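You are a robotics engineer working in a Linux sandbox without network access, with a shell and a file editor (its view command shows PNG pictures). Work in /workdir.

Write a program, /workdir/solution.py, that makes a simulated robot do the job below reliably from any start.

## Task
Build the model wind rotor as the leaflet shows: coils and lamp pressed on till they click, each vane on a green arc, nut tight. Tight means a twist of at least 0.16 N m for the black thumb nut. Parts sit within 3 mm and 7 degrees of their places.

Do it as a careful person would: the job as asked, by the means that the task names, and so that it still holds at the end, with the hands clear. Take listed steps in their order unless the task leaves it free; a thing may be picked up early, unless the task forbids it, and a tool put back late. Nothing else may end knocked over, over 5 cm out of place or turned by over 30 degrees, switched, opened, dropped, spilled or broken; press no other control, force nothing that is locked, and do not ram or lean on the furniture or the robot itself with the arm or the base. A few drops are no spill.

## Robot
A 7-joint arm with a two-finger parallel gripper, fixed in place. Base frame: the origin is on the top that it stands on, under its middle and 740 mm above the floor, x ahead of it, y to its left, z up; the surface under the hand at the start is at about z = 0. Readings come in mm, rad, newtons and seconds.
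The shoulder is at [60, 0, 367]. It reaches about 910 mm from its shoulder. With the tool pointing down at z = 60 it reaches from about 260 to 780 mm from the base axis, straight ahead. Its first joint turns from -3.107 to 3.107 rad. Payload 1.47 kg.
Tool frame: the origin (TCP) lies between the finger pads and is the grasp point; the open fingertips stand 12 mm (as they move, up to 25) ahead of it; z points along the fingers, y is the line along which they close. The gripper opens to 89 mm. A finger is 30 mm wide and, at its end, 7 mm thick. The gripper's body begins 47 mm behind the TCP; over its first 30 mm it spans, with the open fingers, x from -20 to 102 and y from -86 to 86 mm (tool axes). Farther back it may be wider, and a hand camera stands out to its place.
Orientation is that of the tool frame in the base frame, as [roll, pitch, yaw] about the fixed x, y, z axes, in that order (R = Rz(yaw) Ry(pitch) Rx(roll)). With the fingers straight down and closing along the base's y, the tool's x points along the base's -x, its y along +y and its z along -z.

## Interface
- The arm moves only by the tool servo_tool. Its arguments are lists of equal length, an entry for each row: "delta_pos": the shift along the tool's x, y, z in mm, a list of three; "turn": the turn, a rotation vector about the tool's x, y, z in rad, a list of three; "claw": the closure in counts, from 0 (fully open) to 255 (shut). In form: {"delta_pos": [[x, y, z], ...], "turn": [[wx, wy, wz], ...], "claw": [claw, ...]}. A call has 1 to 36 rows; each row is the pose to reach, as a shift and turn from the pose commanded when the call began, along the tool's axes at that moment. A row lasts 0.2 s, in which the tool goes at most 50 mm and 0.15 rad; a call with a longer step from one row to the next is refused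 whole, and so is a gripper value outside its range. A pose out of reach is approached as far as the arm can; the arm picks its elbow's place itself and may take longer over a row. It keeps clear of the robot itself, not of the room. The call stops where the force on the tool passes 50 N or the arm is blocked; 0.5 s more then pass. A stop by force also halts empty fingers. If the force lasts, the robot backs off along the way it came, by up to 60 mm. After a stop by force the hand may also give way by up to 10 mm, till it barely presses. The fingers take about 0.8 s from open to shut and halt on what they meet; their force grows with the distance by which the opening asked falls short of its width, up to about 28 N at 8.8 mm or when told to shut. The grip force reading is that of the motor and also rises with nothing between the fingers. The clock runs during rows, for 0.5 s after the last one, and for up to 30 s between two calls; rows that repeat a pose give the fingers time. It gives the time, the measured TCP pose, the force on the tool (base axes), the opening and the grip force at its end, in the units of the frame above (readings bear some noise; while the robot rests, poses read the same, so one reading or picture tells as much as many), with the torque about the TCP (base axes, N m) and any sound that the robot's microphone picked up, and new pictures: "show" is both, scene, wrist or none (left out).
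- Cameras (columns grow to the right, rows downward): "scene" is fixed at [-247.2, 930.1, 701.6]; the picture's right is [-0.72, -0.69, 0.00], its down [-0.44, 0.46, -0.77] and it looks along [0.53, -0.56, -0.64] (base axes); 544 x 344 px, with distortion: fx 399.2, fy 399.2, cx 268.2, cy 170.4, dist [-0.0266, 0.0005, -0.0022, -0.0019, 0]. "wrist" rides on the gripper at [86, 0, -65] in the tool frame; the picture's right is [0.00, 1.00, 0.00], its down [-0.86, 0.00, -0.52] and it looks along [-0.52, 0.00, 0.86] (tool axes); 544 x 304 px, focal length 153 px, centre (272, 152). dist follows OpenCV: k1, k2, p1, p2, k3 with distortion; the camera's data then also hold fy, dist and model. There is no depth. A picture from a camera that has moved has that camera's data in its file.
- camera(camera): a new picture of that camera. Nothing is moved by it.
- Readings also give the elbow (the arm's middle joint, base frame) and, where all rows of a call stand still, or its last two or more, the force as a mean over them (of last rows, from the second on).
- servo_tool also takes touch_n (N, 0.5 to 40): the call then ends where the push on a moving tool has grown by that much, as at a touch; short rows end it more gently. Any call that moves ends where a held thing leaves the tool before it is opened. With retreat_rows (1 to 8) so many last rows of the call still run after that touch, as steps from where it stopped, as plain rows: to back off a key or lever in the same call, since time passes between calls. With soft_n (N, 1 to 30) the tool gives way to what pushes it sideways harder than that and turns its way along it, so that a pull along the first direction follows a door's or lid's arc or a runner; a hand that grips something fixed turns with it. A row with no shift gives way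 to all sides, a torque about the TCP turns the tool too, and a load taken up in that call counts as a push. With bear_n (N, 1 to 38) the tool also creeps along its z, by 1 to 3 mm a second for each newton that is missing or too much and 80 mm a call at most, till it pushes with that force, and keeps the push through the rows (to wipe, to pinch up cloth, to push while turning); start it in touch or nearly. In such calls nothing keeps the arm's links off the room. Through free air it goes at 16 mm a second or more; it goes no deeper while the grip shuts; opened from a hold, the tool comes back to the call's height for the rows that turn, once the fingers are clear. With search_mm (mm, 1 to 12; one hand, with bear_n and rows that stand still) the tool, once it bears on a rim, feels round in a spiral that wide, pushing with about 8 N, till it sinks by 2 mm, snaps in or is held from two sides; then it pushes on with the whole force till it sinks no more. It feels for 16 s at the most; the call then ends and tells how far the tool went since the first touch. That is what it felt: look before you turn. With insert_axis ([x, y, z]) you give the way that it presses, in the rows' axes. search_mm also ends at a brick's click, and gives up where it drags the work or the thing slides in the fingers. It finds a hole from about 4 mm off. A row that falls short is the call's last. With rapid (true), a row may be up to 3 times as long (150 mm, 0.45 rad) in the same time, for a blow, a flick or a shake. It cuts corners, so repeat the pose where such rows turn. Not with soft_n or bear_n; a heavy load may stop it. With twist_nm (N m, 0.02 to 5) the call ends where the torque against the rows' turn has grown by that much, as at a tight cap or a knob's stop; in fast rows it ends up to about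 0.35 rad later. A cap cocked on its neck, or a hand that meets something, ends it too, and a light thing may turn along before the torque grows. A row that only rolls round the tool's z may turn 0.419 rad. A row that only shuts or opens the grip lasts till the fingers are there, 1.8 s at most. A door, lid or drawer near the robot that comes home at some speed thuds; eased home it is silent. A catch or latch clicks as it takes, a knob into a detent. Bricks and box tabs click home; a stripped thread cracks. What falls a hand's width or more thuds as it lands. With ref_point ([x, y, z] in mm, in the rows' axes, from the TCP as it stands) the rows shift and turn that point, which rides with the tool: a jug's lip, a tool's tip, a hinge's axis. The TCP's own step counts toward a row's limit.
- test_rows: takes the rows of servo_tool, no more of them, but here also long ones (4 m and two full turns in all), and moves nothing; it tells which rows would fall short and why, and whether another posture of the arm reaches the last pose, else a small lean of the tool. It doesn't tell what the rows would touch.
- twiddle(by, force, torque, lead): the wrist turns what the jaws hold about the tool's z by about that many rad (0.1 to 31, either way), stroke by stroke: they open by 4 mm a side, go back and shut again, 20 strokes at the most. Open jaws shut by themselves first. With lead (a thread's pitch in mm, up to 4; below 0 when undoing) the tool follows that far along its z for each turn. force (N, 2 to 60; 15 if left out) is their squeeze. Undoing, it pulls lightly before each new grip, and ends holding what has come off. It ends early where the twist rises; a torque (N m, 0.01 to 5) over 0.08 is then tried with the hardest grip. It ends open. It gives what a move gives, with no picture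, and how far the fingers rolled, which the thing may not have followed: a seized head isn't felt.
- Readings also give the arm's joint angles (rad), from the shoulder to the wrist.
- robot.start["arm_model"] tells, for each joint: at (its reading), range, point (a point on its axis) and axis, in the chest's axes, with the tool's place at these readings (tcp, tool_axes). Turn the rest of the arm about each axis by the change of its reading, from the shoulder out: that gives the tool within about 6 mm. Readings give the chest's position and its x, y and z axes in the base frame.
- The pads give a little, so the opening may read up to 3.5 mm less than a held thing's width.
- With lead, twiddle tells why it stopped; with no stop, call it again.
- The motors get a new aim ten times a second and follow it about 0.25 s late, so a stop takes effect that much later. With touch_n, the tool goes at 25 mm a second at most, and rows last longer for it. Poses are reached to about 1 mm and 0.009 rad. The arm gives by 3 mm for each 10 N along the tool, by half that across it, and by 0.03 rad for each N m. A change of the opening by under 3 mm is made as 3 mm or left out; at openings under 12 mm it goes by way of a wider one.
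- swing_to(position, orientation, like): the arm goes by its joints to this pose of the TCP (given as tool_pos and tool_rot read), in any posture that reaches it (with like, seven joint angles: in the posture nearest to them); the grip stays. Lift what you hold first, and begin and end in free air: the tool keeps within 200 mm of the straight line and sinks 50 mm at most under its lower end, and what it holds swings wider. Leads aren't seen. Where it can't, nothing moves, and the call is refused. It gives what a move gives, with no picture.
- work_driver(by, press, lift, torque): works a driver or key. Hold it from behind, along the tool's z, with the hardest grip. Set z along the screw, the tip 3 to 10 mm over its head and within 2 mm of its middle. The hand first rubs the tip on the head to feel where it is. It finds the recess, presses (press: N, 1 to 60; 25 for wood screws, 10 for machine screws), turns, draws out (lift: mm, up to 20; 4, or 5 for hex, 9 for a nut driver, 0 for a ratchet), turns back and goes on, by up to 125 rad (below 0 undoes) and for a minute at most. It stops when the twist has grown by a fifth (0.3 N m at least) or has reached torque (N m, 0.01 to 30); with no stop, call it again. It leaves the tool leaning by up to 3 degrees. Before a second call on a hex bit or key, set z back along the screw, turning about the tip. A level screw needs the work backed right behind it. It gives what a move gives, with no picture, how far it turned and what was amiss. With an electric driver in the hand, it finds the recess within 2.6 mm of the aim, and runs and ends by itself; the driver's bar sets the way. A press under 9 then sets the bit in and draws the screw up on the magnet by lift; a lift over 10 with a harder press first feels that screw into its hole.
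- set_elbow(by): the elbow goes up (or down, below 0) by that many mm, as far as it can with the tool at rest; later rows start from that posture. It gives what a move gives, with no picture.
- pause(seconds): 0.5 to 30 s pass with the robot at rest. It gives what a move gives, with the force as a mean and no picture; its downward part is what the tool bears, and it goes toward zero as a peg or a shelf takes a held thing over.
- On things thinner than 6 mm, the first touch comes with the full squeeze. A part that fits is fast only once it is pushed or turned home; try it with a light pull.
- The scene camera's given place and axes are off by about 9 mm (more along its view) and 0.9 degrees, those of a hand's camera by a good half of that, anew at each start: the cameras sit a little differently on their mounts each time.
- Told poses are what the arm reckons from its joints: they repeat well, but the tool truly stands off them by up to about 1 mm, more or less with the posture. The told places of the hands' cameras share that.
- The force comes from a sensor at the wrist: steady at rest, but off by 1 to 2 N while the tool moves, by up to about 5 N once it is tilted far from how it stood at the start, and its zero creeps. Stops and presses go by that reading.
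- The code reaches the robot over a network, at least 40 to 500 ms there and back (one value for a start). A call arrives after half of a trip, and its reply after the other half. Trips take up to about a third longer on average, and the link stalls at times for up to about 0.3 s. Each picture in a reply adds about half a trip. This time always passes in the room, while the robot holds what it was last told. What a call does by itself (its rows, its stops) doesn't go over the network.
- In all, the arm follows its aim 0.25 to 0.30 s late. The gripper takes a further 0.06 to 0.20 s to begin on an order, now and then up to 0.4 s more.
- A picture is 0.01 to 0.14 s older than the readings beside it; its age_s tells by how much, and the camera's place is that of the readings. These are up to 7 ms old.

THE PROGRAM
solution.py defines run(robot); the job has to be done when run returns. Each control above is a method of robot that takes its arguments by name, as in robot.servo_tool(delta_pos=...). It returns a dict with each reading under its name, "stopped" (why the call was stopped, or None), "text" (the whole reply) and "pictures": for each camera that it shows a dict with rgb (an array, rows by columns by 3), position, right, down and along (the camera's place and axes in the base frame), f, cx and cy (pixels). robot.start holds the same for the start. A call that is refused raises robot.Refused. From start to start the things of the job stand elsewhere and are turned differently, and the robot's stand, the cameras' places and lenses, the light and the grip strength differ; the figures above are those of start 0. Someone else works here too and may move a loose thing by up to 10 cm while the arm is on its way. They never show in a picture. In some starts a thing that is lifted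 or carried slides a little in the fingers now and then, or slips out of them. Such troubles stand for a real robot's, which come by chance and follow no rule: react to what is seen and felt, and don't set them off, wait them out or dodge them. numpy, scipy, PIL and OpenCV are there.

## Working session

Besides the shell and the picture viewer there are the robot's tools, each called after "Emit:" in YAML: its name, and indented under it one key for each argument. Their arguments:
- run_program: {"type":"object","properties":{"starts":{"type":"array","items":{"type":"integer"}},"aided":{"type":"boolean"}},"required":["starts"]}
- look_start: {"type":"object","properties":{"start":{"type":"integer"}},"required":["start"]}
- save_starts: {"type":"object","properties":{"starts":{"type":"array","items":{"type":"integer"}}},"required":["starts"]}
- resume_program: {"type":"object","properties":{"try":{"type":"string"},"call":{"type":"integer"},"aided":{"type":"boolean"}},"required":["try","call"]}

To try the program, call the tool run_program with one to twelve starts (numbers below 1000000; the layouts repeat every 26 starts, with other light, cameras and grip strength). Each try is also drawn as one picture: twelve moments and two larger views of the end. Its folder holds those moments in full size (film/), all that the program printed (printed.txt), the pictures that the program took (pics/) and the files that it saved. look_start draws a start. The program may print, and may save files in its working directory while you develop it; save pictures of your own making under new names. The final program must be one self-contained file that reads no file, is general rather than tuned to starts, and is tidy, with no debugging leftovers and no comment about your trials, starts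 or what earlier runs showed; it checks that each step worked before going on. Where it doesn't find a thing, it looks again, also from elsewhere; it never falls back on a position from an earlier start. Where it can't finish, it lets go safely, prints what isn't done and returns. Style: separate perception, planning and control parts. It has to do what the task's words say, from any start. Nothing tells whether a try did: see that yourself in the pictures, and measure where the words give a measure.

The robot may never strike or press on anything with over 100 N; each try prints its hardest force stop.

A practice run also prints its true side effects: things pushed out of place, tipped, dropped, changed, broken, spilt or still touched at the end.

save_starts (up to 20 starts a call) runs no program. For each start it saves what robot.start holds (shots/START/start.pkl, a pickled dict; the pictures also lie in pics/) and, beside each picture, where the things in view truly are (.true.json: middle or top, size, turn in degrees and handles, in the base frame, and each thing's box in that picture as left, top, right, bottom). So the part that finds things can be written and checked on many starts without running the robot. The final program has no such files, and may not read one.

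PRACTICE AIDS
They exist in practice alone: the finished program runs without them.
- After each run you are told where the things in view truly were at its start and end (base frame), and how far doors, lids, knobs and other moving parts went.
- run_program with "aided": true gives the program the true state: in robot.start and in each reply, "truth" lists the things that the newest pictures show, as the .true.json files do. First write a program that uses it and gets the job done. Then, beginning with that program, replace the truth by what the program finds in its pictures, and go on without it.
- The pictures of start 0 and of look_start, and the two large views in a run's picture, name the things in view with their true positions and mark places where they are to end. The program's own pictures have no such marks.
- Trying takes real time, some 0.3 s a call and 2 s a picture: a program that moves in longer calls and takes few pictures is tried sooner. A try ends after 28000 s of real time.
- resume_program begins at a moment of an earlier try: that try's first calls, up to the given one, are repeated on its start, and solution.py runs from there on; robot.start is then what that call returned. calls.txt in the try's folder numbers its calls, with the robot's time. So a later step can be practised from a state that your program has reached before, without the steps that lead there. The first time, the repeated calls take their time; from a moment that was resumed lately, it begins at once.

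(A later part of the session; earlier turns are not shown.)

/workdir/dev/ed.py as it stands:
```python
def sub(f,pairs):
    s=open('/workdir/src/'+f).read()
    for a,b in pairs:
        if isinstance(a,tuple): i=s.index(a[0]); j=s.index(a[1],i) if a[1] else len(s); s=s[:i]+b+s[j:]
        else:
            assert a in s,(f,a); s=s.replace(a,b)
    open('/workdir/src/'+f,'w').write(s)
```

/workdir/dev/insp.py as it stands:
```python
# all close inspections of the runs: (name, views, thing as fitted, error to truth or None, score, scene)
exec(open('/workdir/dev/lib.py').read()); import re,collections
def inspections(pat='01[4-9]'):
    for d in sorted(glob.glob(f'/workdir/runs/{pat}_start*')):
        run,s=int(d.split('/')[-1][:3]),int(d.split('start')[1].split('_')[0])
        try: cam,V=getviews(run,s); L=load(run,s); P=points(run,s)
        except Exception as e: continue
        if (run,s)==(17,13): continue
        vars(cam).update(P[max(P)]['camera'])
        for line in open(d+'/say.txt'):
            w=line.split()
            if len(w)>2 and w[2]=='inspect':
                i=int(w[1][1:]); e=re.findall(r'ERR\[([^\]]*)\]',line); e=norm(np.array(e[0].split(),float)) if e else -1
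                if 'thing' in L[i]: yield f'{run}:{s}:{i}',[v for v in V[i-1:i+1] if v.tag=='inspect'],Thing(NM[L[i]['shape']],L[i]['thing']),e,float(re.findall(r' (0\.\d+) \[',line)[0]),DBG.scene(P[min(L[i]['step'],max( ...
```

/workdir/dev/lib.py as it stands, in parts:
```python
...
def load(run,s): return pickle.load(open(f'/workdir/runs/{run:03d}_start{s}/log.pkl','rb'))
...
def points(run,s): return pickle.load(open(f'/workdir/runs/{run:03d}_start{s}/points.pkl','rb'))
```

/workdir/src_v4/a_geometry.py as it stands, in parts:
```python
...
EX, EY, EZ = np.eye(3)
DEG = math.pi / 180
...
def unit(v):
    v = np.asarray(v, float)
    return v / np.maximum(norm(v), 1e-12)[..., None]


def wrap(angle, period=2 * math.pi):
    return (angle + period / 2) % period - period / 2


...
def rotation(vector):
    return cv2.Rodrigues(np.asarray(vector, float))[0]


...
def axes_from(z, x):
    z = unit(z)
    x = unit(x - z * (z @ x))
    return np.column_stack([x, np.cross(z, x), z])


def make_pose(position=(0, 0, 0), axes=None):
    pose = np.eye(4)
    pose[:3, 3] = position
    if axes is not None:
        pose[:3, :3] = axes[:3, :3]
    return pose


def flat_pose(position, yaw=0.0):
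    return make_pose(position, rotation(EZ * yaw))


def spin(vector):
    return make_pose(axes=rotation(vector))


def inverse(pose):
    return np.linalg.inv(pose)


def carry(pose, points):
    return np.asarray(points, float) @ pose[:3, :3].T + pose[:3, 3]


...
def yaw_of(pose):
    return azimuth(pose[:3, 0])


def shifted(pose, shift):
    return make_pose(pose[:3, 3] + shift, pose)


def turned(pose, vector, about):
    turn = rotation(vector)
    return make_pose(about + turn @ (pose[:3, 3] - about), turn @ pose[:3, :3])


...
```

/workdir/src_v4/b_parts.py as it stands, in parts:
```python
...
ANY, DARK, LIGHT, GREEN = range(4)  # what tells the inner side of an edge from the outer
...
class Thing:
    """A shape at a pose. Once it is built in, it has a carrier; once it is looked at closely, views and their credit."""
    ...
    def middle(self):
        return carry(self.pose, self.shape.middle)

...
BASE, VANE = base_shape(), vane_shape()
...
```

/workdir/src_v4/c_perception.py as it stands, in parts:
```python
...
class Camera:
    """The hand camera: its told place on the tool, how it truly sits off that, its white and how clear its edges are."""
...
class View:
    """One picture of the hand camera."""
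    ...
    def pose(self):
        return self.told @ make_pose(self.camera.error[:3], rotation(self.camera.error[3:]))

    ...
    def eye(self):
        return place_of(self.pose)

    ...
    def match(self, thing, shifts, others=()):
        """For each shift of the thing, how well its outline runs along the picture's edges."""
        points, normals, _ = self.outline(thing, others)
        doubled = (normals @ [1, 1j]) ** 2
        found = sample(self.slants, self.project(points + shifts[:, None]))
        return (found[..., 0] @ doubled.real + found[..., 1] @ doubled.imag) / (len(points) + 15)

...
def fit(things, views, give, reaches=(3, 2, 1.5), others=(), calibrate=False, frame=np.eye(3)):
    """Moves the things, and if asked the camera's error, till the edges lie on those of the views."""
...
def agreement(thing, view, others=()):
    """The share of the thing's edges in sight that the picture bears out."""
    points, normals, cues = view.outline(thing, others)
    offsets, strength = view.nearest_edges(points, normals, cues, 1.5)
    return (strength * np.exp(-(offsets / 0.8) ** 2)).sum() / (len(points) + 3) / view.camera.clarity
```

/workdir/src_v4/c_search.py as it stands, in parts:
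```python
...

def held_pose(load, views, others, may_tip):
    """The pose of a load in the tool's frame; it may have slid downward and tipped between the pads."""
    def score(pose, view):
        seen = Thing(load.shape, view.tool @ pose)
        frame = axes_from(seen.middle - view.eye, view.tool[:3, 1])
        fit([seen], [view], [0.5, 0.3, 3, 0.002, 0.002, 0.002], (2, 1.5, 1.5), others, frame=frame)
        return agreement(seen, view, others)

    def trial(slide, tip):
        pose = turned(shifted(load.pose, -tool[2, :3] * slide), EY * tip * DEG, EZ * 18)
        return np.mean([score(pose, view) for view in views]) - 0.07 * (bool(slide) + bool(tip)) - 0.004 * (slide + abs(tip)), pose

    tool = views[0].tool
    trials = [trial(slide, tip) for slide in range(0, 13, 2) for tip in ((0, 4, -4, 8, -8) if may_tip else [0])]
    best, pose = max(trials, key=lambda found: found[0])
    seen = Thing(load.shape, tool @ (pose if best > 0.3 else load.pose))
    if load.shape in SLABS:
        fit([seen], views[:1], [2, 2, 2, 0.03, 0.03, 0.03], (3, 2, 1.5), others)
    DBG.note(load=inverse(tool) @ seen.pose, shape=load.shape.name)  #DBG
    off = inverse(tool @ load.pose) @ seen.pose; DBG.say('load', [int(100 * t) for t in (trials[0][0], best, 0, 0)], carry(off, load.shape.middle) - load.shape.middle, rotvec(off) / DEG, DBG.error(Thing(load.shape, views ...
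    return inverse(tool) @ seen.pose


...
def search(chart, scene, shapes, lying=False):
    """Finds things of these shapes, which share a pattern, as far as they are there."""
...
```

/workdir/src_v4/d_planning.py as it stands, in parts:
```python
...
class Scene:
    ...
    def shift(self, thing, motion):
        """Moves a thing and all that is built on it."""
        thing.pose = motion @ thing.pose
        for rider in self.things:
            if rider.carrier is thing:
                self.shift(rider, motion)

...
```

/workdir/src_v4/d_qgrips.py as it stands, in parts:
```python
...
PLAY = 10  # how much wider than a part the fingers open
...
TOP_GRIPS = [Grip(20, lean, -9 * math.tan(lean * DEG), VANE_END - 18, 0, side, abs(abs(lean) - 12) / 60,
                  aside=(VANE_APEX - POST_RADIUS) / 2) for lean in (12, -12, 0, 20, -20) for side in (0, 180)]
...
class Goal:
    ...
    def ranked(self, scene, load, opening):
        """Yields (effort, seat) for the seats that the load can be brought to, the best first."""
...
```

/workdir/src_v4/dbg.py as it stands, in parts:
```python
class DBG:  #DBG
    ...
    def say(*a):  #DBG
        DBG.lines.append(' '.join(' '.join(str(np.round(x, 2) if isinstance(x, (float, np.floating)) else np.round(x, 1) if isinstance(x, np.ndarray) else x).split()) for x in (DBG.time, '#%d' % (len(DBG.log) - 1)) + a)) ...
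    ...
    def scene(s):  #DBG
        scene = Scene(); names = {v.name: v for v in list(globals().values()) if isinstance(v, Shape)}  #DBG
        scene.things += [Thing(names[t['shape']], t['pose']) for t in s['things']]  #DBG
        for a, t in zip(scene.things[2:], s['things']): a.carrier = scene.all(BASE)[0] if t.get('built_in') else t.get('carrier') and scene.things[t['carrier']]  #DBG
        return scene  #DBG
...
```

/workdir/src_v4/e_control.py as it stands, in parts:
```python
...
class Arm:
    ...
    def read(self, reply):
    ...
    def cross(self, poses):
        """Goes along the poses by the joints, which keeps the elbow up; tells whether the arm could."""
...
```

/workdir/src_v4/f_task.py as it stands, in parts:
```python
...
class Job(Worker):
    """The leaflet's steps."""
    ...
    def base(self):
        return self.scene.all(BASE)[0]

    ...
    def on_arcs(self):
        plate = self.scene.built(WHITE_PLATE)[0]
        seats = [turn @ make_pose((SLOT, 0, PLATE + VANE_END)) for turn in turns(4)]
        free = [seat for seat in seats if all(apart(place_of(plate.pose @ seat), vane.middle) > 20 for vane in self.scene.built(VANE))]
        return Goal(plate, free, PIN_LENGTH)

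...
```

```bash
cd /workdir && cat > dev/plugs.py <<'E'
# every vane plug: in-hand score, true error, probes, last heights
exec(open('/workdir/dev/lib.py').read())
import re
for d in sorted(glob.glob('/workdir/runs/0[2-9]*_start*')):
    run,s=int(d.split('/')[-1][:3]),d.split('start')[1]
    if str(run) not in sys.argv[1].split(','): continue
    try: lines=open(d+'/say.txt').read().split('\n'); L=load(run,s)
    except Exception: continue
    for k,l in enumerate(lines):
        m=re.match(r'\S+ #(\d+) load \[(\S+), (\S+),.*?\] (\[.*?\]) (\[.*?\]) ?(.*)',l)
        if not m: continue
        e=L[int(m[1])]
        if e.get('shape')!='vane' or e['tag']!='over': continue
        rest=list(itertools.takewhile(lambda x:'#%s '%m[1] in x,lines[k+1:]))
        kind='H' if any('refit holes' in x for x in rest) else 'P' if any('refit white' in x for x in rest) else None
        if not kind or kind not in sys.argv[2]: continue
        S=[np.array(re.search(r'\[(.*?)\]',x)[1].split(),float) for x in rest if ' sink ' in x]
        side=''
        if kind=='P':
            b=[t for t in points(run,s)[e['step']]['things'] if t['shape']=='base'][0]['pose']
            side='out' if (e['pose'][:3,3]-b[:3,3])[:2]@e['pose'][:2,0]>0 else 'in '; side+=' %3.0f'%math.degrees(math.asin(e['pose'][2,0]))
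        if len(S)>int(sys.argv[3]) or int(m[3])<int(sys.argv[4]): print(run,s,m[1],kind,side,m[2],m[3],m[4] if m[2]!=m[3] else '',m[5] if m[2]!=m[3] else '',m[6],'n',len(S),S[-1] if S else '','SEARCH'*any('search' in x for x in rest),'SETBACK'*any('SETB' in x for x in rest))
        else: print(side[:1] or '.',end='')
E
export OMP_NUM_THREADS=1; timeout 500 python3 dev/plugs.py 21,23 H 2 35 | cut -c1-170; echo;  timeout 500 python3 dev/plugs.py 21,23 P 2 20 | cut -c1-170
```

```text
......21 41 113 H  12 15 [-0. 0. 0.] [ 0. 0. -0.] ERR[ 5.4 3.6 -2. ] yaw 10.9 tilt 178 n 6 [0.6 0.1 2.4]  
.....21 60 76 H  56 61 [ 0. -1.1 0. ] [-4. -0. -0.] ERR[-0.3 -0.4 -0.4] yaw 0.1 tilt 179 n 9 [ 0.4 -3.1 -0.7]  
21 60 86 H  17 22 [0. 0. 0.] [-0. -0. -0.] ERR[-2.6 7. -1.4] yaw 10.8 tilt 178 n 35 [0.7 0.1 3.9] SEARCH SETBACK
21 60 89 H  2 15 [-0. 0. -0.] [ 0. -0. 0.] ERR[ 4.1 -5.2 -2. ] yaw 17.5 tilt 178 n 35 [ 0.3 -0.4  3.1] SEARCH 
..........23 103 109 H  60 60   ERR[-0.5 -0.8 0.9] yaw -3.1 tilt 1 n 30 [-3.7  0.1  0.8]  
...............23 74 85 H  53 53   ERR[-2.2 0.5 -1.4] yaw -4.3 tilt 178 n 13 [-2.2  0.6 -1.2]  
..23 74 134 H  61 61   ERR[0.4 0.6 1.3] yaw 2.6 tilt 1 n 14 [1.9 1.  1.3]  
...23 78 134 H  51 51   ERR[-0.2 0.3 -0.7] yaw -4.6 tilt 0 n 5 [ 0.7 -0.  -1. ]  
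......23 79 135 H  18 18   ERR[-0.1 1.4 -1. ] yaw -0.7 tilt 2 n 1 [ 0.   0.6 -0.6]  
..................23 80 109 H  13 13   ERR[-10.7 0.5 -0.1] yaw 2.1 tilt 180 n 1 [-0.1  0.2 -1.4]  
......23 82 110 H  48 48   ERR[1.1 1.5 0.8] yaw 1.0 tilt 178 n 3 [ 1.  -0.2  0.4]  
.23 82 130 H  52 55 [-0. -1.2 -1.5] [-4. -0. 0.] ERR[-0.2 1.8 0. ] yaw 0.2 tilt 1 n 8 [ 1.2 -1.4 -1.1]  
23 84 79 H  7 11 [0. 0. 0.] [ 0. -0. -0.] ERR[-2.4 1.5 0.3] yaw 9.0 tilt 174 n 35 [1.2 0.2 4.4] SEARCH 
23 84 92 H  16 32 [0. 1.1 0.7] [ 4. 0. -0.] ERR[ 6.8 -7.2 -1.5] yaw 0.9 tilt 174 n 1 [-1.   0.7 -1.2]  
23 84 105 H  57 57   ERR[-0.5 1. -0.2] yaw -5.2 tilt 1 n 13 [-1.2  1.  -1.5]  
23 84 115 H  28 28   ERR[ 1.8 -0.5 -0.4] yaw -0.2 tilt 3 n 2 [ 0.2  0.3 -0.4]  
..

ooiiooiiooioioiiioioooooiioooi23 78 204 P out  12 57 57   ERR[0.4 0.5 0.5] yaw -0.2 tilt 180 n 7 [ 2.2  1.8 -0. ]  
23 78 235 P out -20 22 30 [-0. 0. -2.] [ 0. -0. 0.] ERR[ 0.7 2. -1. ] yaw -6.0 tilt 5 n 5 [-0.4  0.8 -0.5]  
oooiooooiiiiooi23 84 109 P out -12 55 55   ERR[2.1 0.7 1.3] yaw 0.6 tilt 3 n 12 [ 1.7  1.6 -1. ]  
iii
```

```bash
cd /workdir && cat dev/held.py | head -30; sed -n '/^class Camera/,$p' src/c_perception.py
```

```text
# in-hand benchmark: first 'over' picture after each grip
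exec(open('/workdir/dev/lib.py').read()); import re,collections
def cases(pat='01[4-9]'):
    for d in sorted(glob.glob(f'/workdir/runs/{pat}_start*')):
        run,s=int(d.split('/')[-1][:3]),int(d.split('start')[1].split('_')[0])
        try: cam,V=getviews(run,s); L=load(run,s); P=points(run,s)
        except Exception as e: continue
        if (run,s)==(17,13): continue
        vars(cam).update(P[max(P)]['camera']); fresh=False
        for line in open(d+'/say.txt'):
            w=line.split()
            if len(w)<3: continue
            if w[2]=='pre': lying=60<int((re.findall(r'tilt (\d+)',line)+[0])[0])<120; pre=int(w[1][1:])
            if w[2]=='gripped': fresh=True
            if w[2]=='load' and fresh:
                fresh=False; i=int(w[1][1:]); br=[np.array(x.replace(',',' ').split(),float) for x in re.findall(r'\[([^\]]*)\]',line)]
                if len(br)<4 or len(br[0])!=4 or 'load' not in L[i]: continue
                sh=NM[L[i]['shape']]; R=rotation(br[2]*DEG); off=make_pose(br[1]+sh.middle-R@sh.middle,R); seen=V[i].tool@L[i]['load']
                truth=Thing(sh,seen).middle-br[3]; sc=DBG.scene(P.get(L[i]['step'],P[max(P)]))
                down=(L[pre]['thing'][:3,:3]*0+V[pre].tool[:3,:3]).T@-EZ
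                yield f'{run}:{s}:{i}',V[i],Thing(sh,seen@inverse(off)),Thing(sh,seen),truth,lying,(sc,yaw_of(seen)/DEG-float((re.findall(r'yaw (\S+)',line)+[0])[0]),re.findall(r'tilt (\d+)',line))
if __name__=='__main__':
    G=collections.defaultdict(list)
    for name,v,prior,old,truth,lying,down in cases():
        ray=unit(prior.middle-v.eye); F=axes_from(ray,v.tool[:3,1])[:,[0,1,2]]
        G[prior.shape.name,lying].append((name,(prior.middle-truth)@F,(old.middle-truth)@F,ray[2]))
    for k,g in G.items():
        a=np.array([x[1] for x in g]); b=np.array([x[2] for x in g]); print(k,len(g),'prior(side,across,ray)',a.mean(0),a.std(0),'fit',b.mean(0),b.std(0))
        if k[1]:
            for x in g: print('   ',x[0],np.round(x[1],1),np.round(x[2],1),round(x[3],1))
class Camera:
    """The hand camera: its told place on the tool, how it truly sits off that, its white and how clear its edges are."""

    def __init__(self, picture, tool):
        self.mount, self.error = inverse(tool) @ told_pose(picture), np.zeros(6)
        self.white, self.clarity = np.full(3, 200.0), 1.0


class View:
    """One picture of the hand camera."""

    def __init__(self, camera, picture, opening):
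        self.camera, self.hand, self.told = camera, hand_shape(round(opening), False), told_pose(picture)
        self.tool = self.told @ inverse(camera.mount)
        self.rgb, self.toned = picture["rgb"].astype(np.float32), None
        self.focal, self.centre = picture["f"], np.array([picture["cx"], picture["cy"]]) - 0.5

    @property
    def pose(self):
        return self.told @ make_pose(self.camera.error[:3], rotation(self.camera.error[3:]))

    @property
    def eye(self):
        return place_of(self.pose)

    def project(self, points):
        local = carry(inverse(self.pose), points)
        return local[..., :2] / local[..., 2:].clip(1e-3) * self.focal + self.centre

    def shows(self, points, others=()):
        """Which points lie in the picture, hidden neither by the hand nor by the other things."""
        seen = np.all(np.abs(self.project(points) - self.centre) < self.centre - 3, 1)
        for thing, skin in [(Thing(self.hand, self.tool), -1.5)] + [(thing, -0.5) for thing in others]:
            into = inverse(thing.pose)
            if seen.any():
                seen[seen] = ~thing.shape.hides(carry(into, points[seen]), carry(into, self.eye), skin)
        return seen

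    @property
    def tones(self):
        if self.toned is None or self.toned[0] is not self.camera.white:
            self.toned = self.camera.white, tones_of(self.rgb, self.camera.white)
        return self.toned[1]

    def slants(self):
        """For each pixel, the way across its edge with the angle doubled; short where there is no clear edge."""
        logs = np.log(cv2.GaussianBlur(self.rgb, (0, 0), 0.6) + 40)
        across = cv2.Sobel(logs, -1, 1, 0) + 1j * cv2.Sobel(logs, -1, 0, 1)
        doubled, energy = (ndimage.gaussian_filter(values.sum(-1), 0.6) for values in (across ** 2, abs(across) ** 2))
        pixels = np.indices(energy.shape)[::-1].reshape(2, -1).T
        rays = np.column_stack([pixels - self.centre, np.full(len(pixels), self.focal)])
        doubled *= self.shows(carry(self.pose, 3 * rays)).reshape(energy.shape) / (energy + 0.1)
        return np.dstack([doubled.real, doubled.imag]).astype(np.float32)

    def match(self, thing, shifts, others=()):
        """For each shift of the thing, how well its outline runs along the picture's edges."""
        points, normals, _ = self.outline(thing, others)
        doubled = (normals @ [1, 1j]) ** 2
        found = sample(self.slants, self.project(points + shifts[:, None]))
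        return (found[..., 0] @ doubled.real + found[..., 1] @ doubled.imag) / (len(points) + 15)

    def outline(self, thing, others=()):
        """The thing's edge points in sight: their places, their outward ways in the picture, their cues."""
        eye = carry(inverse(thing.pose), self.eye)
        pieces = [edge.seen_from(eye) for edge in thing.shape.edges]
        cues = np.repeat([edge.cue for edge in thing.shape.edges], [len(piece) for piece in pieces])
        local = np.concatenate(pieces)
        points, (tangents, outward) = carry(thing.pose, local[:, 0]), (local[:, 1:] @ thing.pose[:3, :3].T).swapaxes(0, 1)
        uv = self.project(points)
        normals = unit(self.project(points + 0.1 * tangents) - uv)[:, ::-1] * [1, -1]
        normals *= np.sign(((self.project(points + 0.1 * outward) - uv) * normals).sum(1))[:, None]
        seen = ~thing.shape.hides(local[:, 0], eye) & self.shows(points, others)
        if GREEN in cues:
            rays = unit(local[:, 0] - eye)
            beside = unit(np.cross(rays, local[:, 1]))
            beside *= np.sign((beside * local[:, 2]).sum(1))[:, None]
            seen &= ~thing.shape.hides(eye + 3 * (local[:, 0] + 0.7 * beside - eye), eye, 0)
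        return points[seen], normals[seen], cues[seen]

    def nearest_edges(self, points, normals, cues, reach):
        """For each point, how many pixels outward the best edge within reach lies, and its strength."""
        offsets = np.arange(-reach - 0.75, reach + 0.76, 0.25)
        uv = self.project(points)[:, None] + normals[:, None] * offsets[:, None]
        sideways = (normals[:, ::-1] * [0.6, -0.6])[:, None]
        profile = sum(sample(self.rgb, uv + k * sideways) for k in (-1, 0, 1)) / 3
        strength = edge_strength(profile[:, :-4], profile[:, 4:], cues[:, None])
        before, here, after = strength[:, :-2], strength[:, 1:-1], strength[:, 2:]
        offsets = offsets[3:-3] + 0.125 * (before - after) / np.minimum(before - 2 * here + after, -1e-6)
        peaks = here * ((here >= before) & (here >= after))
        best = np.arange(len(points)), (peaks / (1 + (offsets / reach) ** 2)).argmax(1)
        return offsets[best].clip(-reach, reach), peaks[best].clip(0, 1)


def edge_strength(inner, outer, cues):
    """About 1 where the colours on the two sides make a clear edge of the cue's kind."""
    step = (outer - inner) / (6 + 0.06 * (outer + inner).mean(-1, keepdims=True))
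    return np.choose(cues, [norm(step) / 1.7, step.mean(-1), -step.mean(-1), step @ [1.25, -1.1, 0]])


def fit(things, views, give, reaches=(3, 2, 1.5), others=(), calibrate=False, frame=np.eye(3)):
    """Moves the things, and if asked the camera's error, till the edges lie on those of the views."""
    camera = views[0].camera
    stiffness = 1 / np.concatenate([np.tile(give, len(things)), [6] * 3 + [0.012] * 3]) ** 2
    moved = np.concatenate([np.zeros(6 * len(things)), camera.error * calibrate])
    for reach in reaches:
        rows, misses, trust = [], [], []
        for (k, thing), view in itertools.product(enumerate(things), views):
            points, normals, cues = view.outline(thing, others)
            offsets, strength = view.nearest_edges(points, normals, cues, reach)
            axes, rays = view.pose[:3, :3], carry(inverse(view.pose), points)
            slope = np.column_stack([normals, -(normals * rays[:, :2]).sum(1) / rays[:, 2]]) * view.focal / rays[:, 2:]
            row = np.zeros((len(points), len(moved)))
            pull = slope @ axes.T
            row[:, 6 * k:6 * k + 6] = np.hstack([pull @ frame, np.cross(points - thing.middle, pull) @ frame])
            row[:, -6:] = -np.hstack([slope, np.cross(rays, slope)]) * calibrate
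            rows.append(row), misses.append(offsets), trust.append(strength ** 2)
        rows, misses, trust = map(np.concatenate, (rows, misses, trust))
        step = np.zeros(len(moved))
        for spread in reach * np.array([1, 0.5, 0.35, 0.3]):
            weighted = rows.T * trust / (1 + ((misses - rows @ step) / spread) ** 2) ** 2
            step = np.linalg.solve(weighted @ rows + np.diag(stiffness), weighted @ misses - stiffness * moved)
        moved += step
        camera.error += step[-6:]
        for thing, change in zip(things, step.reshape(-1, 6)):
            thing.pose = shifted(turned(thing.pose, frame @ change[3:], thing.middle), frame @ change[:3])


def agreement(thing, view, others=()):
    """The share of the thing's edges in sight that the picture bears out."""
    points, normals, cues = view.outline(thing, others)
    offsets, strength = view.nearest_edges(points, normals, cues, 1.5)
    return (strength * np.exp(-(offsets / 0.8) ** 2)).sum() / (len(points) + 3) / view.camera.clarity
```

```bash
cd /workdir && cat dev/sh.py; export OMP_NUM_THREADS=1; timeout 300 python3 dev/sh.py 300 21:41:113 21:60:86 21:60:89 23:80:109 23:84:79 23:84:92 23:79:135 23:103:109
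```

```text
# sh.py size run:start:idx[:dots] ... : crops round the held/noted thing
import os
exec(open('/workdir/dev/lib.py').read())
NM={v.name:v for v in list(globals().values()) if isinstance(v,Shape)}
@functools.cache
def opened(run,s):
    cam,V=getviews(run,s); L=load(run,s); P=pickle.load(open(f'/workdir/runs/{run:03d}_start{s}/points.pkl','rb')); vars(cam).update(P[max(P)]['camera']); return cam,V,L,P
if __name__=='__main__':
    ims=[]; size=int(sys.argv[1])
    for a in sys.argv[2:]:
        a=a.split(':'); run,s,i=map(int,a[:3]); cam,V,L,P=opened(run,s); v,l=V[i],L[i]
        if 'shape' in l and a[3:]!=['w']:
            t=Thing(NM[l['shape']],v.tool@l['load'] if 'load' in l else l['thing']); ims.append(crop(v,t,size,':'.join(a)+l['tag'],a[3:]!=['0'],pad=int(os.environ.get("PAD",30))))
        else: ims.append(cv2.resize((255*(v.rgb[:,120:424]/255)**.7).astype('u1'),(size,size),interpolation=cv2.INTER_CUBIC))
    sheet(ims,min(len(ims),1280//size))
```

View /workdir/v/a.png

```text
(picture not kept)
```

```bash
cd /workdir
cat > dev/hand2.py <<'E'
# collects in-hand pictures of chord-gripped upright vanes into /tmp/hand.pkl
exec(open('/workdir/dev/lib.py').read()); import re
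out=[]
for d in sorted(glob.glob('/workdir/runs/0[2-9]*_start*')):
    run,s=int(d.split('/')[-1][:3]),d.split('start')[1]
    try: lines=open(d+'/say.txt').read().split('\n'); L=load(run,s); P=points(run,s)
    except Exception: continue
    fresh=False
    for k,line in enumerate(lines):
        w=line.split()
        if len(w)<3: continue
        if w[2]=='gripped': fresh=True
        if w[2]=='load' and fresh:
            fresh=False; i=int(w[1][1:]); e=L[i]; br=[np.array(x.replace(',',' ').split(),float) for x in re.findall(r'\[([^\]]*)\]',line)]
            if len(br)<4 or e.get('shape')!='vane' or 'load' not in e or e['opening']<35 or e['tag']!='over': continue
            cam=Camera(L[0],L[0]['pose']); vars(cam).update(P[max(P)]['camera']); v=View(cam,e,e['opening'])
            R=rotation(br[2]*DEG); off=make_pose(br[1]+VANE.middle-R@VANE.middle,R); seen=v.tool@e['load']
            if abs(seen[2,2])<.9: continue
            out.append(dict(name=f'{run}:{s}:{i}',cam=vars(cam),pic={k:x for k,x in e.items() if k!='truth'},prior=e['load']@inverse(off),old=e['load'],centre=Thing(VANE,seen).middle-br[3],yaw=yaw_of(seen)/DEG-float(re.findall(r'yaw (\S+)',line)[0]),tilt=int(re.findall(r'tilt (\d+)',line)[0]),score=br[0][0]))
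pickle.dump(out,open('/tmp/hand.pkl','wb')); print(len(out))
E
export OMP_NUM_THREADS=1; timeout 500 python3 dev/hand2.py; python3 - <<'E'
import pickle
L=pickle.load(open('/workdir/runs/023_start84/log.pkl','rb'))
print([t for t in L[79]['truth'] if 'rotor vane' in t['name']][:2])
E
```

```text
141
[{'name': 'rotor vane', 'centre': [717.0, 55.0, 13.0], 'size': [44.0, 20.0, 97.0], 'yaw': -33.0, 'tilt': 90, 'foot_top_z': [-1.0, 26.0]}, {'name': 'rotor vane', 'centre': [693.0, 234.0, 73.0], 'size': [44.0, 20.0, 97.0], 'yaw': -144.0, 'tilt': 174, 'foot_top_z': [24.0, 122.0]}]
```

```bash
cd /workdir && cat > dev/hand3.py <<'E'
exec(open('/workdir/dev/lib.py').read()); import os
C=pickle.load(open('/tmp/hand.pkl','rb'))
def view(c):
    cam=Camera.__new__(Camera); vars(cam).update(c['cam']); return View(cam,c['pic'],c['pic']['opening'])
def err(c,v,pose):
    T=Thing(VANE,v.tool@pose); d=T.middle-c['centre']; y=v.tool[:3,1]; h=unit(np.cross(y,EZ))
    return np.array([d@h,d@y,d[2],wrap(yaw_of(T.pose)/DEG-c['yaw'],180),math.degrees(math.acos(min(1,abs(T.pose[2,2]))))-min(c['tilt'],180-c['tilt'])])
def new(c,v):
    prior=v.tool@c['prior']; y=v.tool[:3,1]; pivot=carry(v.tool,EZ*18)
    def trial(flip,roll,tip,slide):
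        seen=Thing(VANE,turned(shifted(prior@spin(EZ*(flip+roll)*DEG),-EZ*slide),y*tip*DEG,pivot))
        fit([seen],[v],[4,.4,4,.004,.08,.12],(4,3,2,1.5),frame=axes_from(EZ,np.cross(y,EZ)))
        return agreement(seen,v),inverse(v.tool)@seen.pose
    first=trial(0,0,0,0)
    if first[0]>.5: return first
    return max([first]+[trial(f,r,t,s) for f in (0,180) for r in (0,12,-12) for t,s in ((0,0),(6,0),(-6,0),(0,7))],key=lambda x:x[0])
def one(c):
    v=view(c); s,p=new(c,v); return c['name'],v.tool[2,0]>0,c['score'],s,err(c,v,c['prior']),err(c,v,c['old']),err(c,v,p),p
if __name__=='__main__':
    from multiprocessing import Pool
    with Pool(2) as p: R=p.map(one,C)
    pickle.dump(R,open('/tmp/hand3.pkl','wb'))
    for up in 0,1:
        G=[r for r in R if r[1]==up]; print('camera above' if up else 'camera beside',len(G))
        for k,n in (4,'prior'),(5,'old'),(6,'new'):
            a=np.array([r[k] for r in G]); m=np.median(a,0); print(' ',n,'med',m,'p68',np.percentile(abs(a-m),68,0),'p92',np.percentile(abs(a-m),92,0))
    for r in R:
        if r[2]<30 or abs(r[6][3])>3 or r[3]<.45: print(r[0],int(r[1]),int(r[2]),int(100*r[3]),np.round(r[4],1),np.round(r[6],1))
E
export OMP_NUM_THREADS=1; time timeout 550 python3 dev/hand3.py
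```

```text
camera beside 106
  prior med [-0.   -0.1   0.6   0.   -0.79] p68 [0.99 0.7  0.7  1.62 0.92] p92 [1.82 1.13 1.56 4.6  1.14]
  old med [-0.   -0.1   0.55  0.   -0.75] p68 [1.   0.7  0.65 1.62 0.92] p92 [1.88 1.13 1.25 4.6  1.65]
  new med [ 1.94 -0.02  0.18  0.06  0.48] p68 [0.85 0.58 0.55 2.84 1.13] p92 [1.92 0.99 1.2  5.48 1.94]
camera above 35
  prior med [ 0.39 -0.2   0.3   0.1   0.07] p68 [0.81 0.6  0.6  1.02 0.87] p92 [1.52 0.99 0.9  3.17 1.27]
  old med [ 0.39 -0.2   0.3   0.1   0.07] p68 [0.81 0.6  0.6  1.02 0.87] p92 [1.52 0.99 0.9  3.17 1.27]
  new med [ 0.27 -0.11  2.11  0.01  0.29] p68 [0.7  0.48 1.24 0.76 0.95] p92 [1.06 0.95 2.31 1.57 1.32]
20:15:165 0 65 53 [ 0.6  0.4  1.1  3.1 -0.8] [4.4 0.3 0.8 3.1 0. ]
20:15:175 0 39 67 [ 1.8 -0.3 10.   1.2 -3.9] [ 2.5  0.9 -0.1 -5.9 -0.9]
20:18:101 0 9 14 [-0.6 -6.6  1.5 -1.  -9.9] [11.9 -7.8  5.4 -9.3 -2.6]
20:18:114 0 69 69 [-0.6  0.2  0.3 -1.9 -0.9] [ 2.   0.2 -0.1 -4.4  0.2]
20:19:89 0 59 54 [ 2.2  0.4 -0.8  4.8  0.1] [ 1.9  0.5 -1.5  5.6  0.6]
20:19:121 0 46 57 [-1.3 -0.9  1.3  1.2 -1.7] [ 1.7 -0.8  0.2  7.  -1.8]
20:20:87 0 77 69 [-0.5  1.5  0.1 -0.9 -0.8] [ 1.3  1.4  0.1 -3.9 -0.8]
20:20:99 0 53 62 [-1.   1.7  1.5 -0.8 -0.7] [ 0.6  1.6  0.3 -5.2  2.3]
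20:21:103 0 53 70 [-1.9  0.4  0.5 -0.4 -0.9] [ 1.1  0.3 -1.  -3.9 -0.6]
20:21:119 0 43 72 [-2.4 -0.5 -0.9 -6.3 -3.7] [ 1.5 -0.6 -0.6 -4.3  1. ]
20:21:167 0 72 73 [-1.7 -0.6  0.3 -7.5 -0.7] [ 2.7 -0.6  0.6 -4.9  0.3]
20:21:200 0 81 81 [-0.4  0.7 -0.1 -3.4  0.3] [ 1.4  0.6 -1.2 -4.7  0.5]
21:22:25 0 65 62 [ 0.2 -1.2 -0.1 -1.  -0.9] [ 2.  -0.9 -0.4 -3.1 -0.8]
21:22:104 0 67 73 [ 0.3 -1.   1.2  2.9  0.1] [ 1.  -0.9  0.5  4.3  0.9]
21:41:87 0 73 75 [-0.4 -0.3  0.6 -0.1 -0.8] [ 2.3 -0.2 -0.3  3.2 -0.5]
21:41:113 0 12 49 [-6.  -2.4 -2.  10.9 -1.9] [-0.7 -1.3 -0.3  3.4  5.9]
21:57:96 0 50 66 [ 0.  -0.6  1.   1.9 -0.9] [-0.1 -0.5  0.2  8.8 -0.2]
21:60:86 0 17 54 [-7.4 -1.1 -1.4 10.8 -1.6] [-4.2 -0.   1.4 -2.3  4.3]
21:60:101 0 25 52 [-0.7  0.8  1.7 -6.4 -0.8] [ 2.2  0.6 -0.  -3.4  3. ]
22:54:210 0 40 53 [ 0.3 -0.1  0.  -2.2 -2.9] [ 1.3 -0.   2.2 -3.1  0.5]
22:56:137 0 67 68 [-0.1  0.6  0.9 -2.9 -0.5] [ 0.7  0.5  0.4 -5.4  1.3]
22:58:220 0 55 58 [-1.1 -0.   0.5 -4.8 -0.7] [ 4.7  0.1  0.9 -5.5  1.1]
23:103:109 0 60 67 [ 0.3  0.9  0.9 -3.1 -0.7] [ 1.4  0.9  0.2 -5.3  0.6]
23:74:85 0 53 62 [ 2.2 -0.5 -1.4 -4.3 -1.7] [ 3.5 -0.3 -0.3 -6.3 -1.1]
23:74:134 0 61 73 [-0.4 -0.6  1.3  2.6 -0.7] [ 1.6 -0.6  0.1  4.8  2.4]
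23:78:87 0 64 66 [-0.1  0.3 -0.1 -1.8 -0.8] [ 1.6  0.3 -0.2 -3.3 -0. ]
23:79:103 0 46 53 [ 0.6 -0.9  0.4 -0.1 -1.8] [ 2.3 -0.7 -0.   7.1 -0.8]
23:79:135 0 18 47 [ 0.4 -1.3 -1.  -0.7 -1.8] [ 0.7 -0.  -0.3  0.3  0.9]
23:79:143 0 60 74 [ 1.  -0.9  0.7 -0.8 -0.8] [ 2.5 -0.8 -0.4  4.   0.6]
23:79:147 0 76 80 [ 1.3 -0.8  0.8  1.   0.4] [ 3.2 -0.7  0.1  3.9  1.2]
23:79:151 0 75 77 [ 0.1 -0.9  0.9  0.1  0.1] [ 2.5 -0.8  0.1  3.1  1.6]
23:80:109 1 13 60 [10.7 -0.5 -0.1  2.1  0.2] [ 0.6 -0.1  3.9  0.1  0.7]
23:82:89 0 52 55 [ 1.2 -1.4  1.4  0.3 -0.8] [ 1.7 -1.2  0.9  4.9  0.8]
23:82:110 0 48 62 [ 0.3 -1.8  0.8  1.  -1.9] [ 3.7 -1.8 -0.8  7.2 -1.3]
23:84:79 1 7 59 [ 2.8  0.6  0.3  9.  -5.8] [0.8 0.6 3.2 1.1 0. ]
23:84:92 0 16 60 [-11.    0.3  -2.2   0.9  -5.7] [-0.9  0.1 -1.  -0.5 -0.6]
23:84:115 0 28 53 [-1.4 -1.2 -0.4 -0.2 -2.6] [ 0.4  0.  -0.3 -0.8  0.4]
real	0m3.741s
user	0m5.905s
sys	0m0.179s
```

```bash
cd /workdir && cat > dev/hand4.py <<'E'
exec(open('/workdir/dev/hand3.py').read().split("if __name__")[0])
_ne=View.nearest_edges; _pr=View.project
def ne(self,points,normals,cues,reach):
    self.project=lambda p:_pr(self,p)-normals*(BIAS*(cues==GREEN))[:,None]
    r=_ne(self,points,normals,cues,reach); del self.project; return r
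View.nearest_edges=ne
if __name__=='__main__':
  for BIAS in 0,.2,.35,.5,.65:
    R=list(map(one,C))
    for up in 0,1:
        G=[r for r in R if r[1]==up]; a=np.array([r[6] for r in G]); m=np.median(a,0); print(BIAS,up,'score %.2f'%np.mean([r[3] for r in G]),'med',m,'p68',np.percentile(abs(a-m),68,0),'p92',np.percentile(abs(a-m),92,0))
E
export OMP_NUM_THREADS=1; time timeout 550 python3 dev/hand4.py; cat dev/cf.py
```

```text
0 0 score 0.67 med [ 1.94 -0.02  0.18  0.06  0.48] p68 [0.85 0.58 0.55 2.84 1.13] p92 [1.92 0.99 1.2  5.48 1.94]
0 1 score 0.63 med [ 0.27 -0.11  2.11  0.01  0.29] p68 [0.7  0.48 1.24 0.76 0.95] p92 [1.06 0.95 2.31 1.57 1.32]
0.2 0 score 0.66 med [ 1.41 -0.02  0.22 -0.05  0.41] p68 [0.96 0.58 0.5  2.66 1.14] p92 [2.26 0.99 1.15 5.35 1.94]
0.2 1 score 0.61 med [ 0.39 -0.12  2.47 -0.07  0.31] p68 [0.7  0.57 1.57 1.03 0.66] p92 [1.18 1.27 3.61 2.9  1.28]
0.35 0 score 0.65 med [ 1.04 -0.04  0.29  0.15  0.3 ] p68 [1.05 0.57 0.53 2.62 1.11] p92 [2.28 1.01 0.95 5.37 2.03]
0.35 1 score 0.59 med [0.51 0.   2.22 0.6  0.31] p68 [0.87 0.5  1.73 1.58 0.68] p92 [1.31 0.99 2.79 3.12 1.26]
0.5 0 score 0.64 med [ 0.81 -0.03  0.35 -0.08  0.33] p68 [1.06 0.57 0.49 2.7  1.07] p92 [2.27 1.02 0.92 5.03 1.93]
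0.5 1 score 0.57 med [ 0.54 -0.04  2.74  0.57  0.36] p68 [1.04 0.67 1.8  2.39 0.83] p92 [1.64 1.52 4.74 5.8  1.39]
0.65 0 score 0.62 med [ 0.5  -0.03  0.39  0.    0.31] p68 [1.08 0.57 0.49 2.61 1.12] p92 [2.54 1.07 0.9  5.47 1.94]
0.65 1 score 0.56 med [ 0.37 -0.06  3.06  0.03  0.43] p68 [1.2  0.7  1.61 2.68 0.86] p92 [4.38 1.58 4.58 6.99 1.49]
# close_fit of lying vanes from disturbed priors
exec(open('/workdir/dev/insp.py').read())
from multiprocessing import Pool
def one(pat):
    rng=np.random.default_rng(1); n=bad=0; t=time.time()
    for name,views,thing,e,score,sc in inspections(pat):
        if thing.shape is VANE and not thing.upright and 0<=e<2.5 and score>.65 and len(views)==2:
            for k in range(2):
                prior=turned(shifted(thing.pose,heading(rng.uniform(0,7))*rng.uniform(6,15)+EZ*rng.uniform(-5,5)),EZ*rng.uniform(-.15,.15),thing.middle)
                s,seen=close_fit(Thing(VANE,prior),views,[]); n+=1
                if norm(seen.middle-thing.middle)>2.5 or seen.pose[:3,1]@thing.pose[:3,1]<.98: bad+=1; print(name,'%.2f -> %.2f'%(score,s),np.round(seen.middle-thing.middle),'%.2f'%(seen.pose[:3,1]@thing.pose[:3,1]))
    print(pat,n,bad,time.time()-t)
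with Pool(2) as p: p.map(one,sys.argv[1:],1)
real	0m35.047s
user	0m34.868s
sys	0m0.100s
```

```bash
cd /workdir && cat > /tmp/e1.py <<'E'
exec(open('/workdir/dev/ed.py').read())
sub('c_search.py',[('''def held_pose(load, views, others, may_tip):''','''def held_vane(load, view, least):
    """The pose of a vane that is held by its posts and may have rolled, if the view bears it out well; else None."""
    def trial(flip, roll, tip, slide):
        pose = turned(load.pose @ flat_pose(EZ * slide, (flip + roll) * DEG), EY * tip * DEG, EZ * 18)
        seen = Thing(VANE, view.tool @ pose)
        fit([seen], [view], [0.4, 4, 4, 0.08, 0.004, 0.12], (4, 3, 2, 1.5), frame=axes_from(seen.pose[:3, 2], view.tool[:3, 1]))
        return agreement(seen, view) - 0.02 * np.count_nonzero([flip, roll, tip, slide]), seen.pose @ spin(EZ * flip * DEG)

    starts = itertools.product((0, 180), (0, 12, -12), ((0, 0), (6, 0), (-6, 0), (0, 7), (0, -7)))
    score, pose = max((trial(flip, roll, *slip) for flip, roll, slip in starts), key=lambda found: found[0])
    ray = unit(carry(inverse(pose), view.eye))
    if score < max(0.45, least + 0.2 * (1 - abs(ray[2]))):
        return None
    return pose @ make_pose(ray * [2, 2, -2])  # blur thins the posts, which looks like another distance


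def held_pose(load, views, others, may_tip):'''),
('''        fit([seen], views[:1], [2, 2, 2, 0.03, 0.03, 0.03], (3, 2, 1.5), others)
''','''        fit([seen], views[:1], [2, 2, 2, 0.03, 0.03, 0.03], (3, 2, 1.5), others)
    if load.shape is VANE and may_tip and (rolled := held_vane(load, views[0], best)) is not None:
        seen.pose = rolled
''')])
E
python3 /tmp/e1.py; cat > dev/hand5.py <<'E'
exec(open('/workdir/dev/hand3.py').read().replace("def one(c):","def new(c,v):\n    return 1,held_pose(Thing(VANE,c['prior']),[v],[],True)\ndef one(c):").replace("or abs(r[6][3])>3 or r[3]<.45","or abs(r[6]-r[5]).max()>1.5"))
E
export OMP_NUM_THREADS=1; time timeout 550 python3 dev/hand5.py; python3 --version
```

```text
camera beside 106
  prior med [-0.   -0.1   0.6   0.   -0.79] p68 [0.99 0.7  0.7  1.62 0.92] p92 [1.82 1.13 1.56 4.6  1.14]
  old med [-0.   -0.1   0.55  0.   -0.75] p68 [1.   0.7  0.65 1.62 0.92] p92 [1.88 1.13 1.25 4.6  1.65]
  new med [ 0.   -0.1   0.5   0.   -0.74] p68 [0.94 0.63 0.6  1.62 0.9 ] p92 [1.73 1.13 1.22 4.15 2.05]
camera above 35
  prior med [ 0.39 -0.2   0.3   0.1   0.07] p68 [0.81 0.6  0.6  1.02 0.87] p92 [1.52 0.99 0.9  3.17 1.27]
  old med [ 0.39 -0.2   0.3   0.1   0.07] p68 [0.81 0.6  0.6  1.02 0.87] p92 [1.52 0.99 0.9  3.17 1.27]
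  new med [ 0.74 -0.04  0.05 -0.06  0.16] p68 [0.66 0.53 1.68 1.06 0.54] p92 [1.42 0.9  2.34 3.78 1.  ]
20:15:175 0 39 100 [ 1.8 -0.3 10.   1.2 -3.9] [ 0.5 -0.3 -0.6  2.9 -0.7]
20:18:101 0 9 100 [-0.6 -6.6  1.5 -1.  -9.9] [-0.6 -6.6  1.5 -1.  -9.9]
20:19:101 0 63 100 [ 0.2  0.7  0.5 -2.  -0.8] [ 0.1  0.6 -1.6 -0.6  0.5]
20:21:75 1 54 100 [ 0.8 -0.1  0.4 -0.5 -0.7] [ 1.  -1.2 -1.2 -3.7 -0.1]
21:41:113 0 12 100 [-6.  -2.4 -2.  10.9 -1.9] [-2.6 -1.2 -0.8  4.2  5.9]
21:51:31 1 73 100 [ 1.1 -0.5 -0.1  2.8 -0.6] [ 0.9 -0.7 -0.1 -0.1 -0.8]
21:57:96 0 50 100 [ 0.  -0.6  1.   1.9 -0.9] [-1.7 -0.6 -0.5 10.2 -0.4]
21:57:110 1 55 100 [ 0.1 -0.6  1.2 -0.8 -0.8] [-0.8 -0.4 -0.3 -0.2  0.9]
21:60:86 0 17 100 [-7.4 -1.1 -1.4 10.8 -1.6] [-4.5 -0.1  0.1 -1.9  2.6]
21:60:101 0 25 100 [-0.7  0.8  1.7 -6.4 -0.8] [ 0.2  0.6  0.1 -3.6  3. ]
21:60:109 1 55 100 [-0.6 -0.4 -0.1  0.   0.2] [0.7 0.6 1.9 4.6 0.3]
22:52:99 1 51 100 [ 0.4 -0.4  0.6 -2.2 -0.9] [ 0.2 -0.1 -0.7 -0.6 -0.7]
22:52:150 1 35 100 [ 0.4  0.7  0.2  0.7 -1. ] [-0.7  0.8 -1.7  2.2 -0.1]
22:54:114 1 41 100 [ 0.   0.6  0.5  1.  -0.9] [ 0.7  0.4 -1.1 -1.   0.2]
22:54:184 1 59 100 [-0.1  0.   0.9 -0.3 -0.9] [ 0.2 -0.1 -0.8 -0.6 -0.8]
22:56:103 1 63 100 [0.  1.3 0.1 3.1 0.4] [1.2 1.  0.6 1.5 0.5]
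23:103:122 1 63 100 [-1.2 -0.3 -0.5 -0.4 -1. ] [ 0.  -0.3 -2.5 -0.3 -0.5]
23:103:178 1 60 100 [-0.9  0.2  0.2 -0.7  0.2] [ 0.1  0.3 -1.6 -0.1  0. ]
23:103:182 1 57 100 [0.2 0.3 1.3 0.1 0.1] [ 0.3 -0.8  2.1 -4.1  0. ]
23:74:95 1 39 100 [-1.1 -0.8  0.1  0.   0.1] [ 0.8 -0.   0.3 -1.1  0.2]
23:74:147 1 57 100 [ 1.1 -0.2  0.9  3.7 -0.7] [ 1.2 -0.1 -1.8  1.6 -0.7]
23:78:101 1 55 100 [ 0.7  0.1 -0.1 -1.8  0.1] [ 1.   0.1 -0.7  0.1  0.9]
23:78:134 1 51 100 [ 0.2 -0.3 -0.7 -4.6  0.1] [ 1.3 -0.1 -2.  -0.6  0.6]
23:78:200 1 55 100 [ 0.7 -0.9  0.7 -2.  -0.8] [ 0.6 -0.9 -0.5 -0.2 -0. ]
23:79:125 1 59 100 [-0.1  0.9  1.1  3.1  0.2] [-0.1  0.7 -1.2  0.3  0.1]
23:79:135 0 18 100 [ 0.4 -1.3 -1.  -0.7 -1.8] [ 0.4 -1.3 -1.  -0.7 -1.8]
23:79:177 1 65 100 [ 0.5 -0.6  1.1  0.1  0.1] [ 1.1 -0.4  2.7  0.5  0.7]
23:79:189 1 70 100 [ 1.2 -1.   0.3  0.1  0.2] [1.2 0.  0.  2.9 0.6]
23:79:201 1 65 100 [ 0.6 -0.5  0.2  0.2  0.1] [1.5 0.7 2.6 4.5 0.2]
23:80:109 1 13 100 [10.7 -0.5 -0.1  2.1  0.2] [11.3 -0.5  1.8 -0.   0.7]
23:82:130 0 52 100 [ 0.2 -1.1  1.5  0.2 -0.9] [ 0.8 -1.2  0.1  0.1 -0.3]
23:84:79 1 7 100 [ 2.8  0.6  0.3  9.  -5.8] [0.7 0.5 1.8 1.3 0.1]
23:84:92 0 16 100 [-11.    0.3  -2.2   0.9  -5.7] [-1.3  0.1 -1.6  1.2  2.7]
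23:84:115 0 28 100 [-1.4 -1.2 -0.4 -0.2 -2.6] [-1.4 -1.2 -0.4 -0.2 -2.6]
Python 3.13.15
real	1m3.884s
user	2m3.611s
sys	0m0.213s
```

```bash
cd /workdir && cat > dev/slots.py <<'E'
exec(open('/workdir/dev/lib.py').read())
def se(scene,goal): return min(grip.cost + next(goal.ranked(scene, Thing(VANE, inverse(grip.pose)), grip.width + PLAY), [math.inf])[0] for grip in TOP_GRIPS)
def one(f):
    P=pickle.load(open(f,'rb')); out=[]
    for k in 10,11,12,13:
        if k not in P: continue
        j=Job.__new__(Job); j.scene=sc=DBG.scene(P[k]); g=j.on_arcs(); out.append('%.1f'%se(sc,g))
        if k==13:
            for a in -60,-30,30,60:
                m=turned(np.eye(4),EZ*a*DEG,g.anchor.middle); sc.shift(g.anchor,m); out.append('(%.1f)'%se(sc,g)); sc.shift(g.anchor,inverse(m))
    if out: print(f.split('/')[-2],np.round(j.base.middle[:2]),*out,flush=True)
from multiprocessing import Pool
with Pool(2) as p: p.map(one,sorted(glob.glob('/workdir/runs/02[013]_*/points.pkl')),1)
E
export OMP_NUM_THREADS=1; time timeout 550 python3 dev/slots.py
```

```text
020_start15 [298. 207.] 0.0 0.0
020_start18 [338. 111.] 0.0 0.0 0.0 0.0 (0.2) (0.0) (0.0) (0.0)
020_start19 [ 306. -169.] 0.0 0.0 0.0 0.0 (0.0) (0.0) (0.0) (0.2)
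020_start21 [329.  56.] 0.0 0.0 0.0
020_start20 [314.  98.] 0.0 0.0 0.0 0.0 (0.0) (0.0) (0.0) (0.0)
021_start22 [332. 109.] 0.0 0.0 0.0 0.0 (0.2) (0.2) (0.0) (0.0)
021_start41 [298. 207.] 0.0 0.0 0.0 0.2 (0.0) (0.2) (0.2) (0.0)
021_start57 [298.  41.] 0.0 0.0 0.0 0.4 (0.0) (0.3) (0.4) (0.3)
021_start60 [ 261. -327.] 0.0 0.0 0.0 0.2 (0.0) (0.1) (0.2) (0.0)
021_start66 [359.  80.] 0.0 0.0 0.0 0.0 (0.2) (0.0) (0.0) (0.0)
023_start103 [ 266. -155.] 0.0 0.0 0.0 inf (0.2) (1.2) (0.8) (0.2)
023_start74 [333. 110.] 0.0 0.0 0.0 0.2 (0.0) (0.2) (0.2) (0.2)
023_start79 [239.  41.] 0.0 0.5 0.7 inf (inf) (1.9) (1.7) (1.4)
023_start78 [307. 286.] 0.0 0.0 0.0 0.0 (0.0) (0.0) (0.0) (0.0)
023_start80 [354.  14.] 0.0 0.0 0.0 0.0 (0.0) (0.0) (0.2) (0.2)
023_start81 [350.  31.] 0.0 0.0 0.0 0.0 (0.0) (0.0) (0.1) (0.2)
023_start82 [ 269. -214.] 0.0 0.0 0.0 0.2 (0.1) (0.2) (0.2) (0.0)
023_start84 [397. -30.] 0.0 0.0 0.0 0.2 (0.0) (0.2) (0.2) (0.0)
real	0m30.351s
user	0m57.084s
sys	0m0.093s
```

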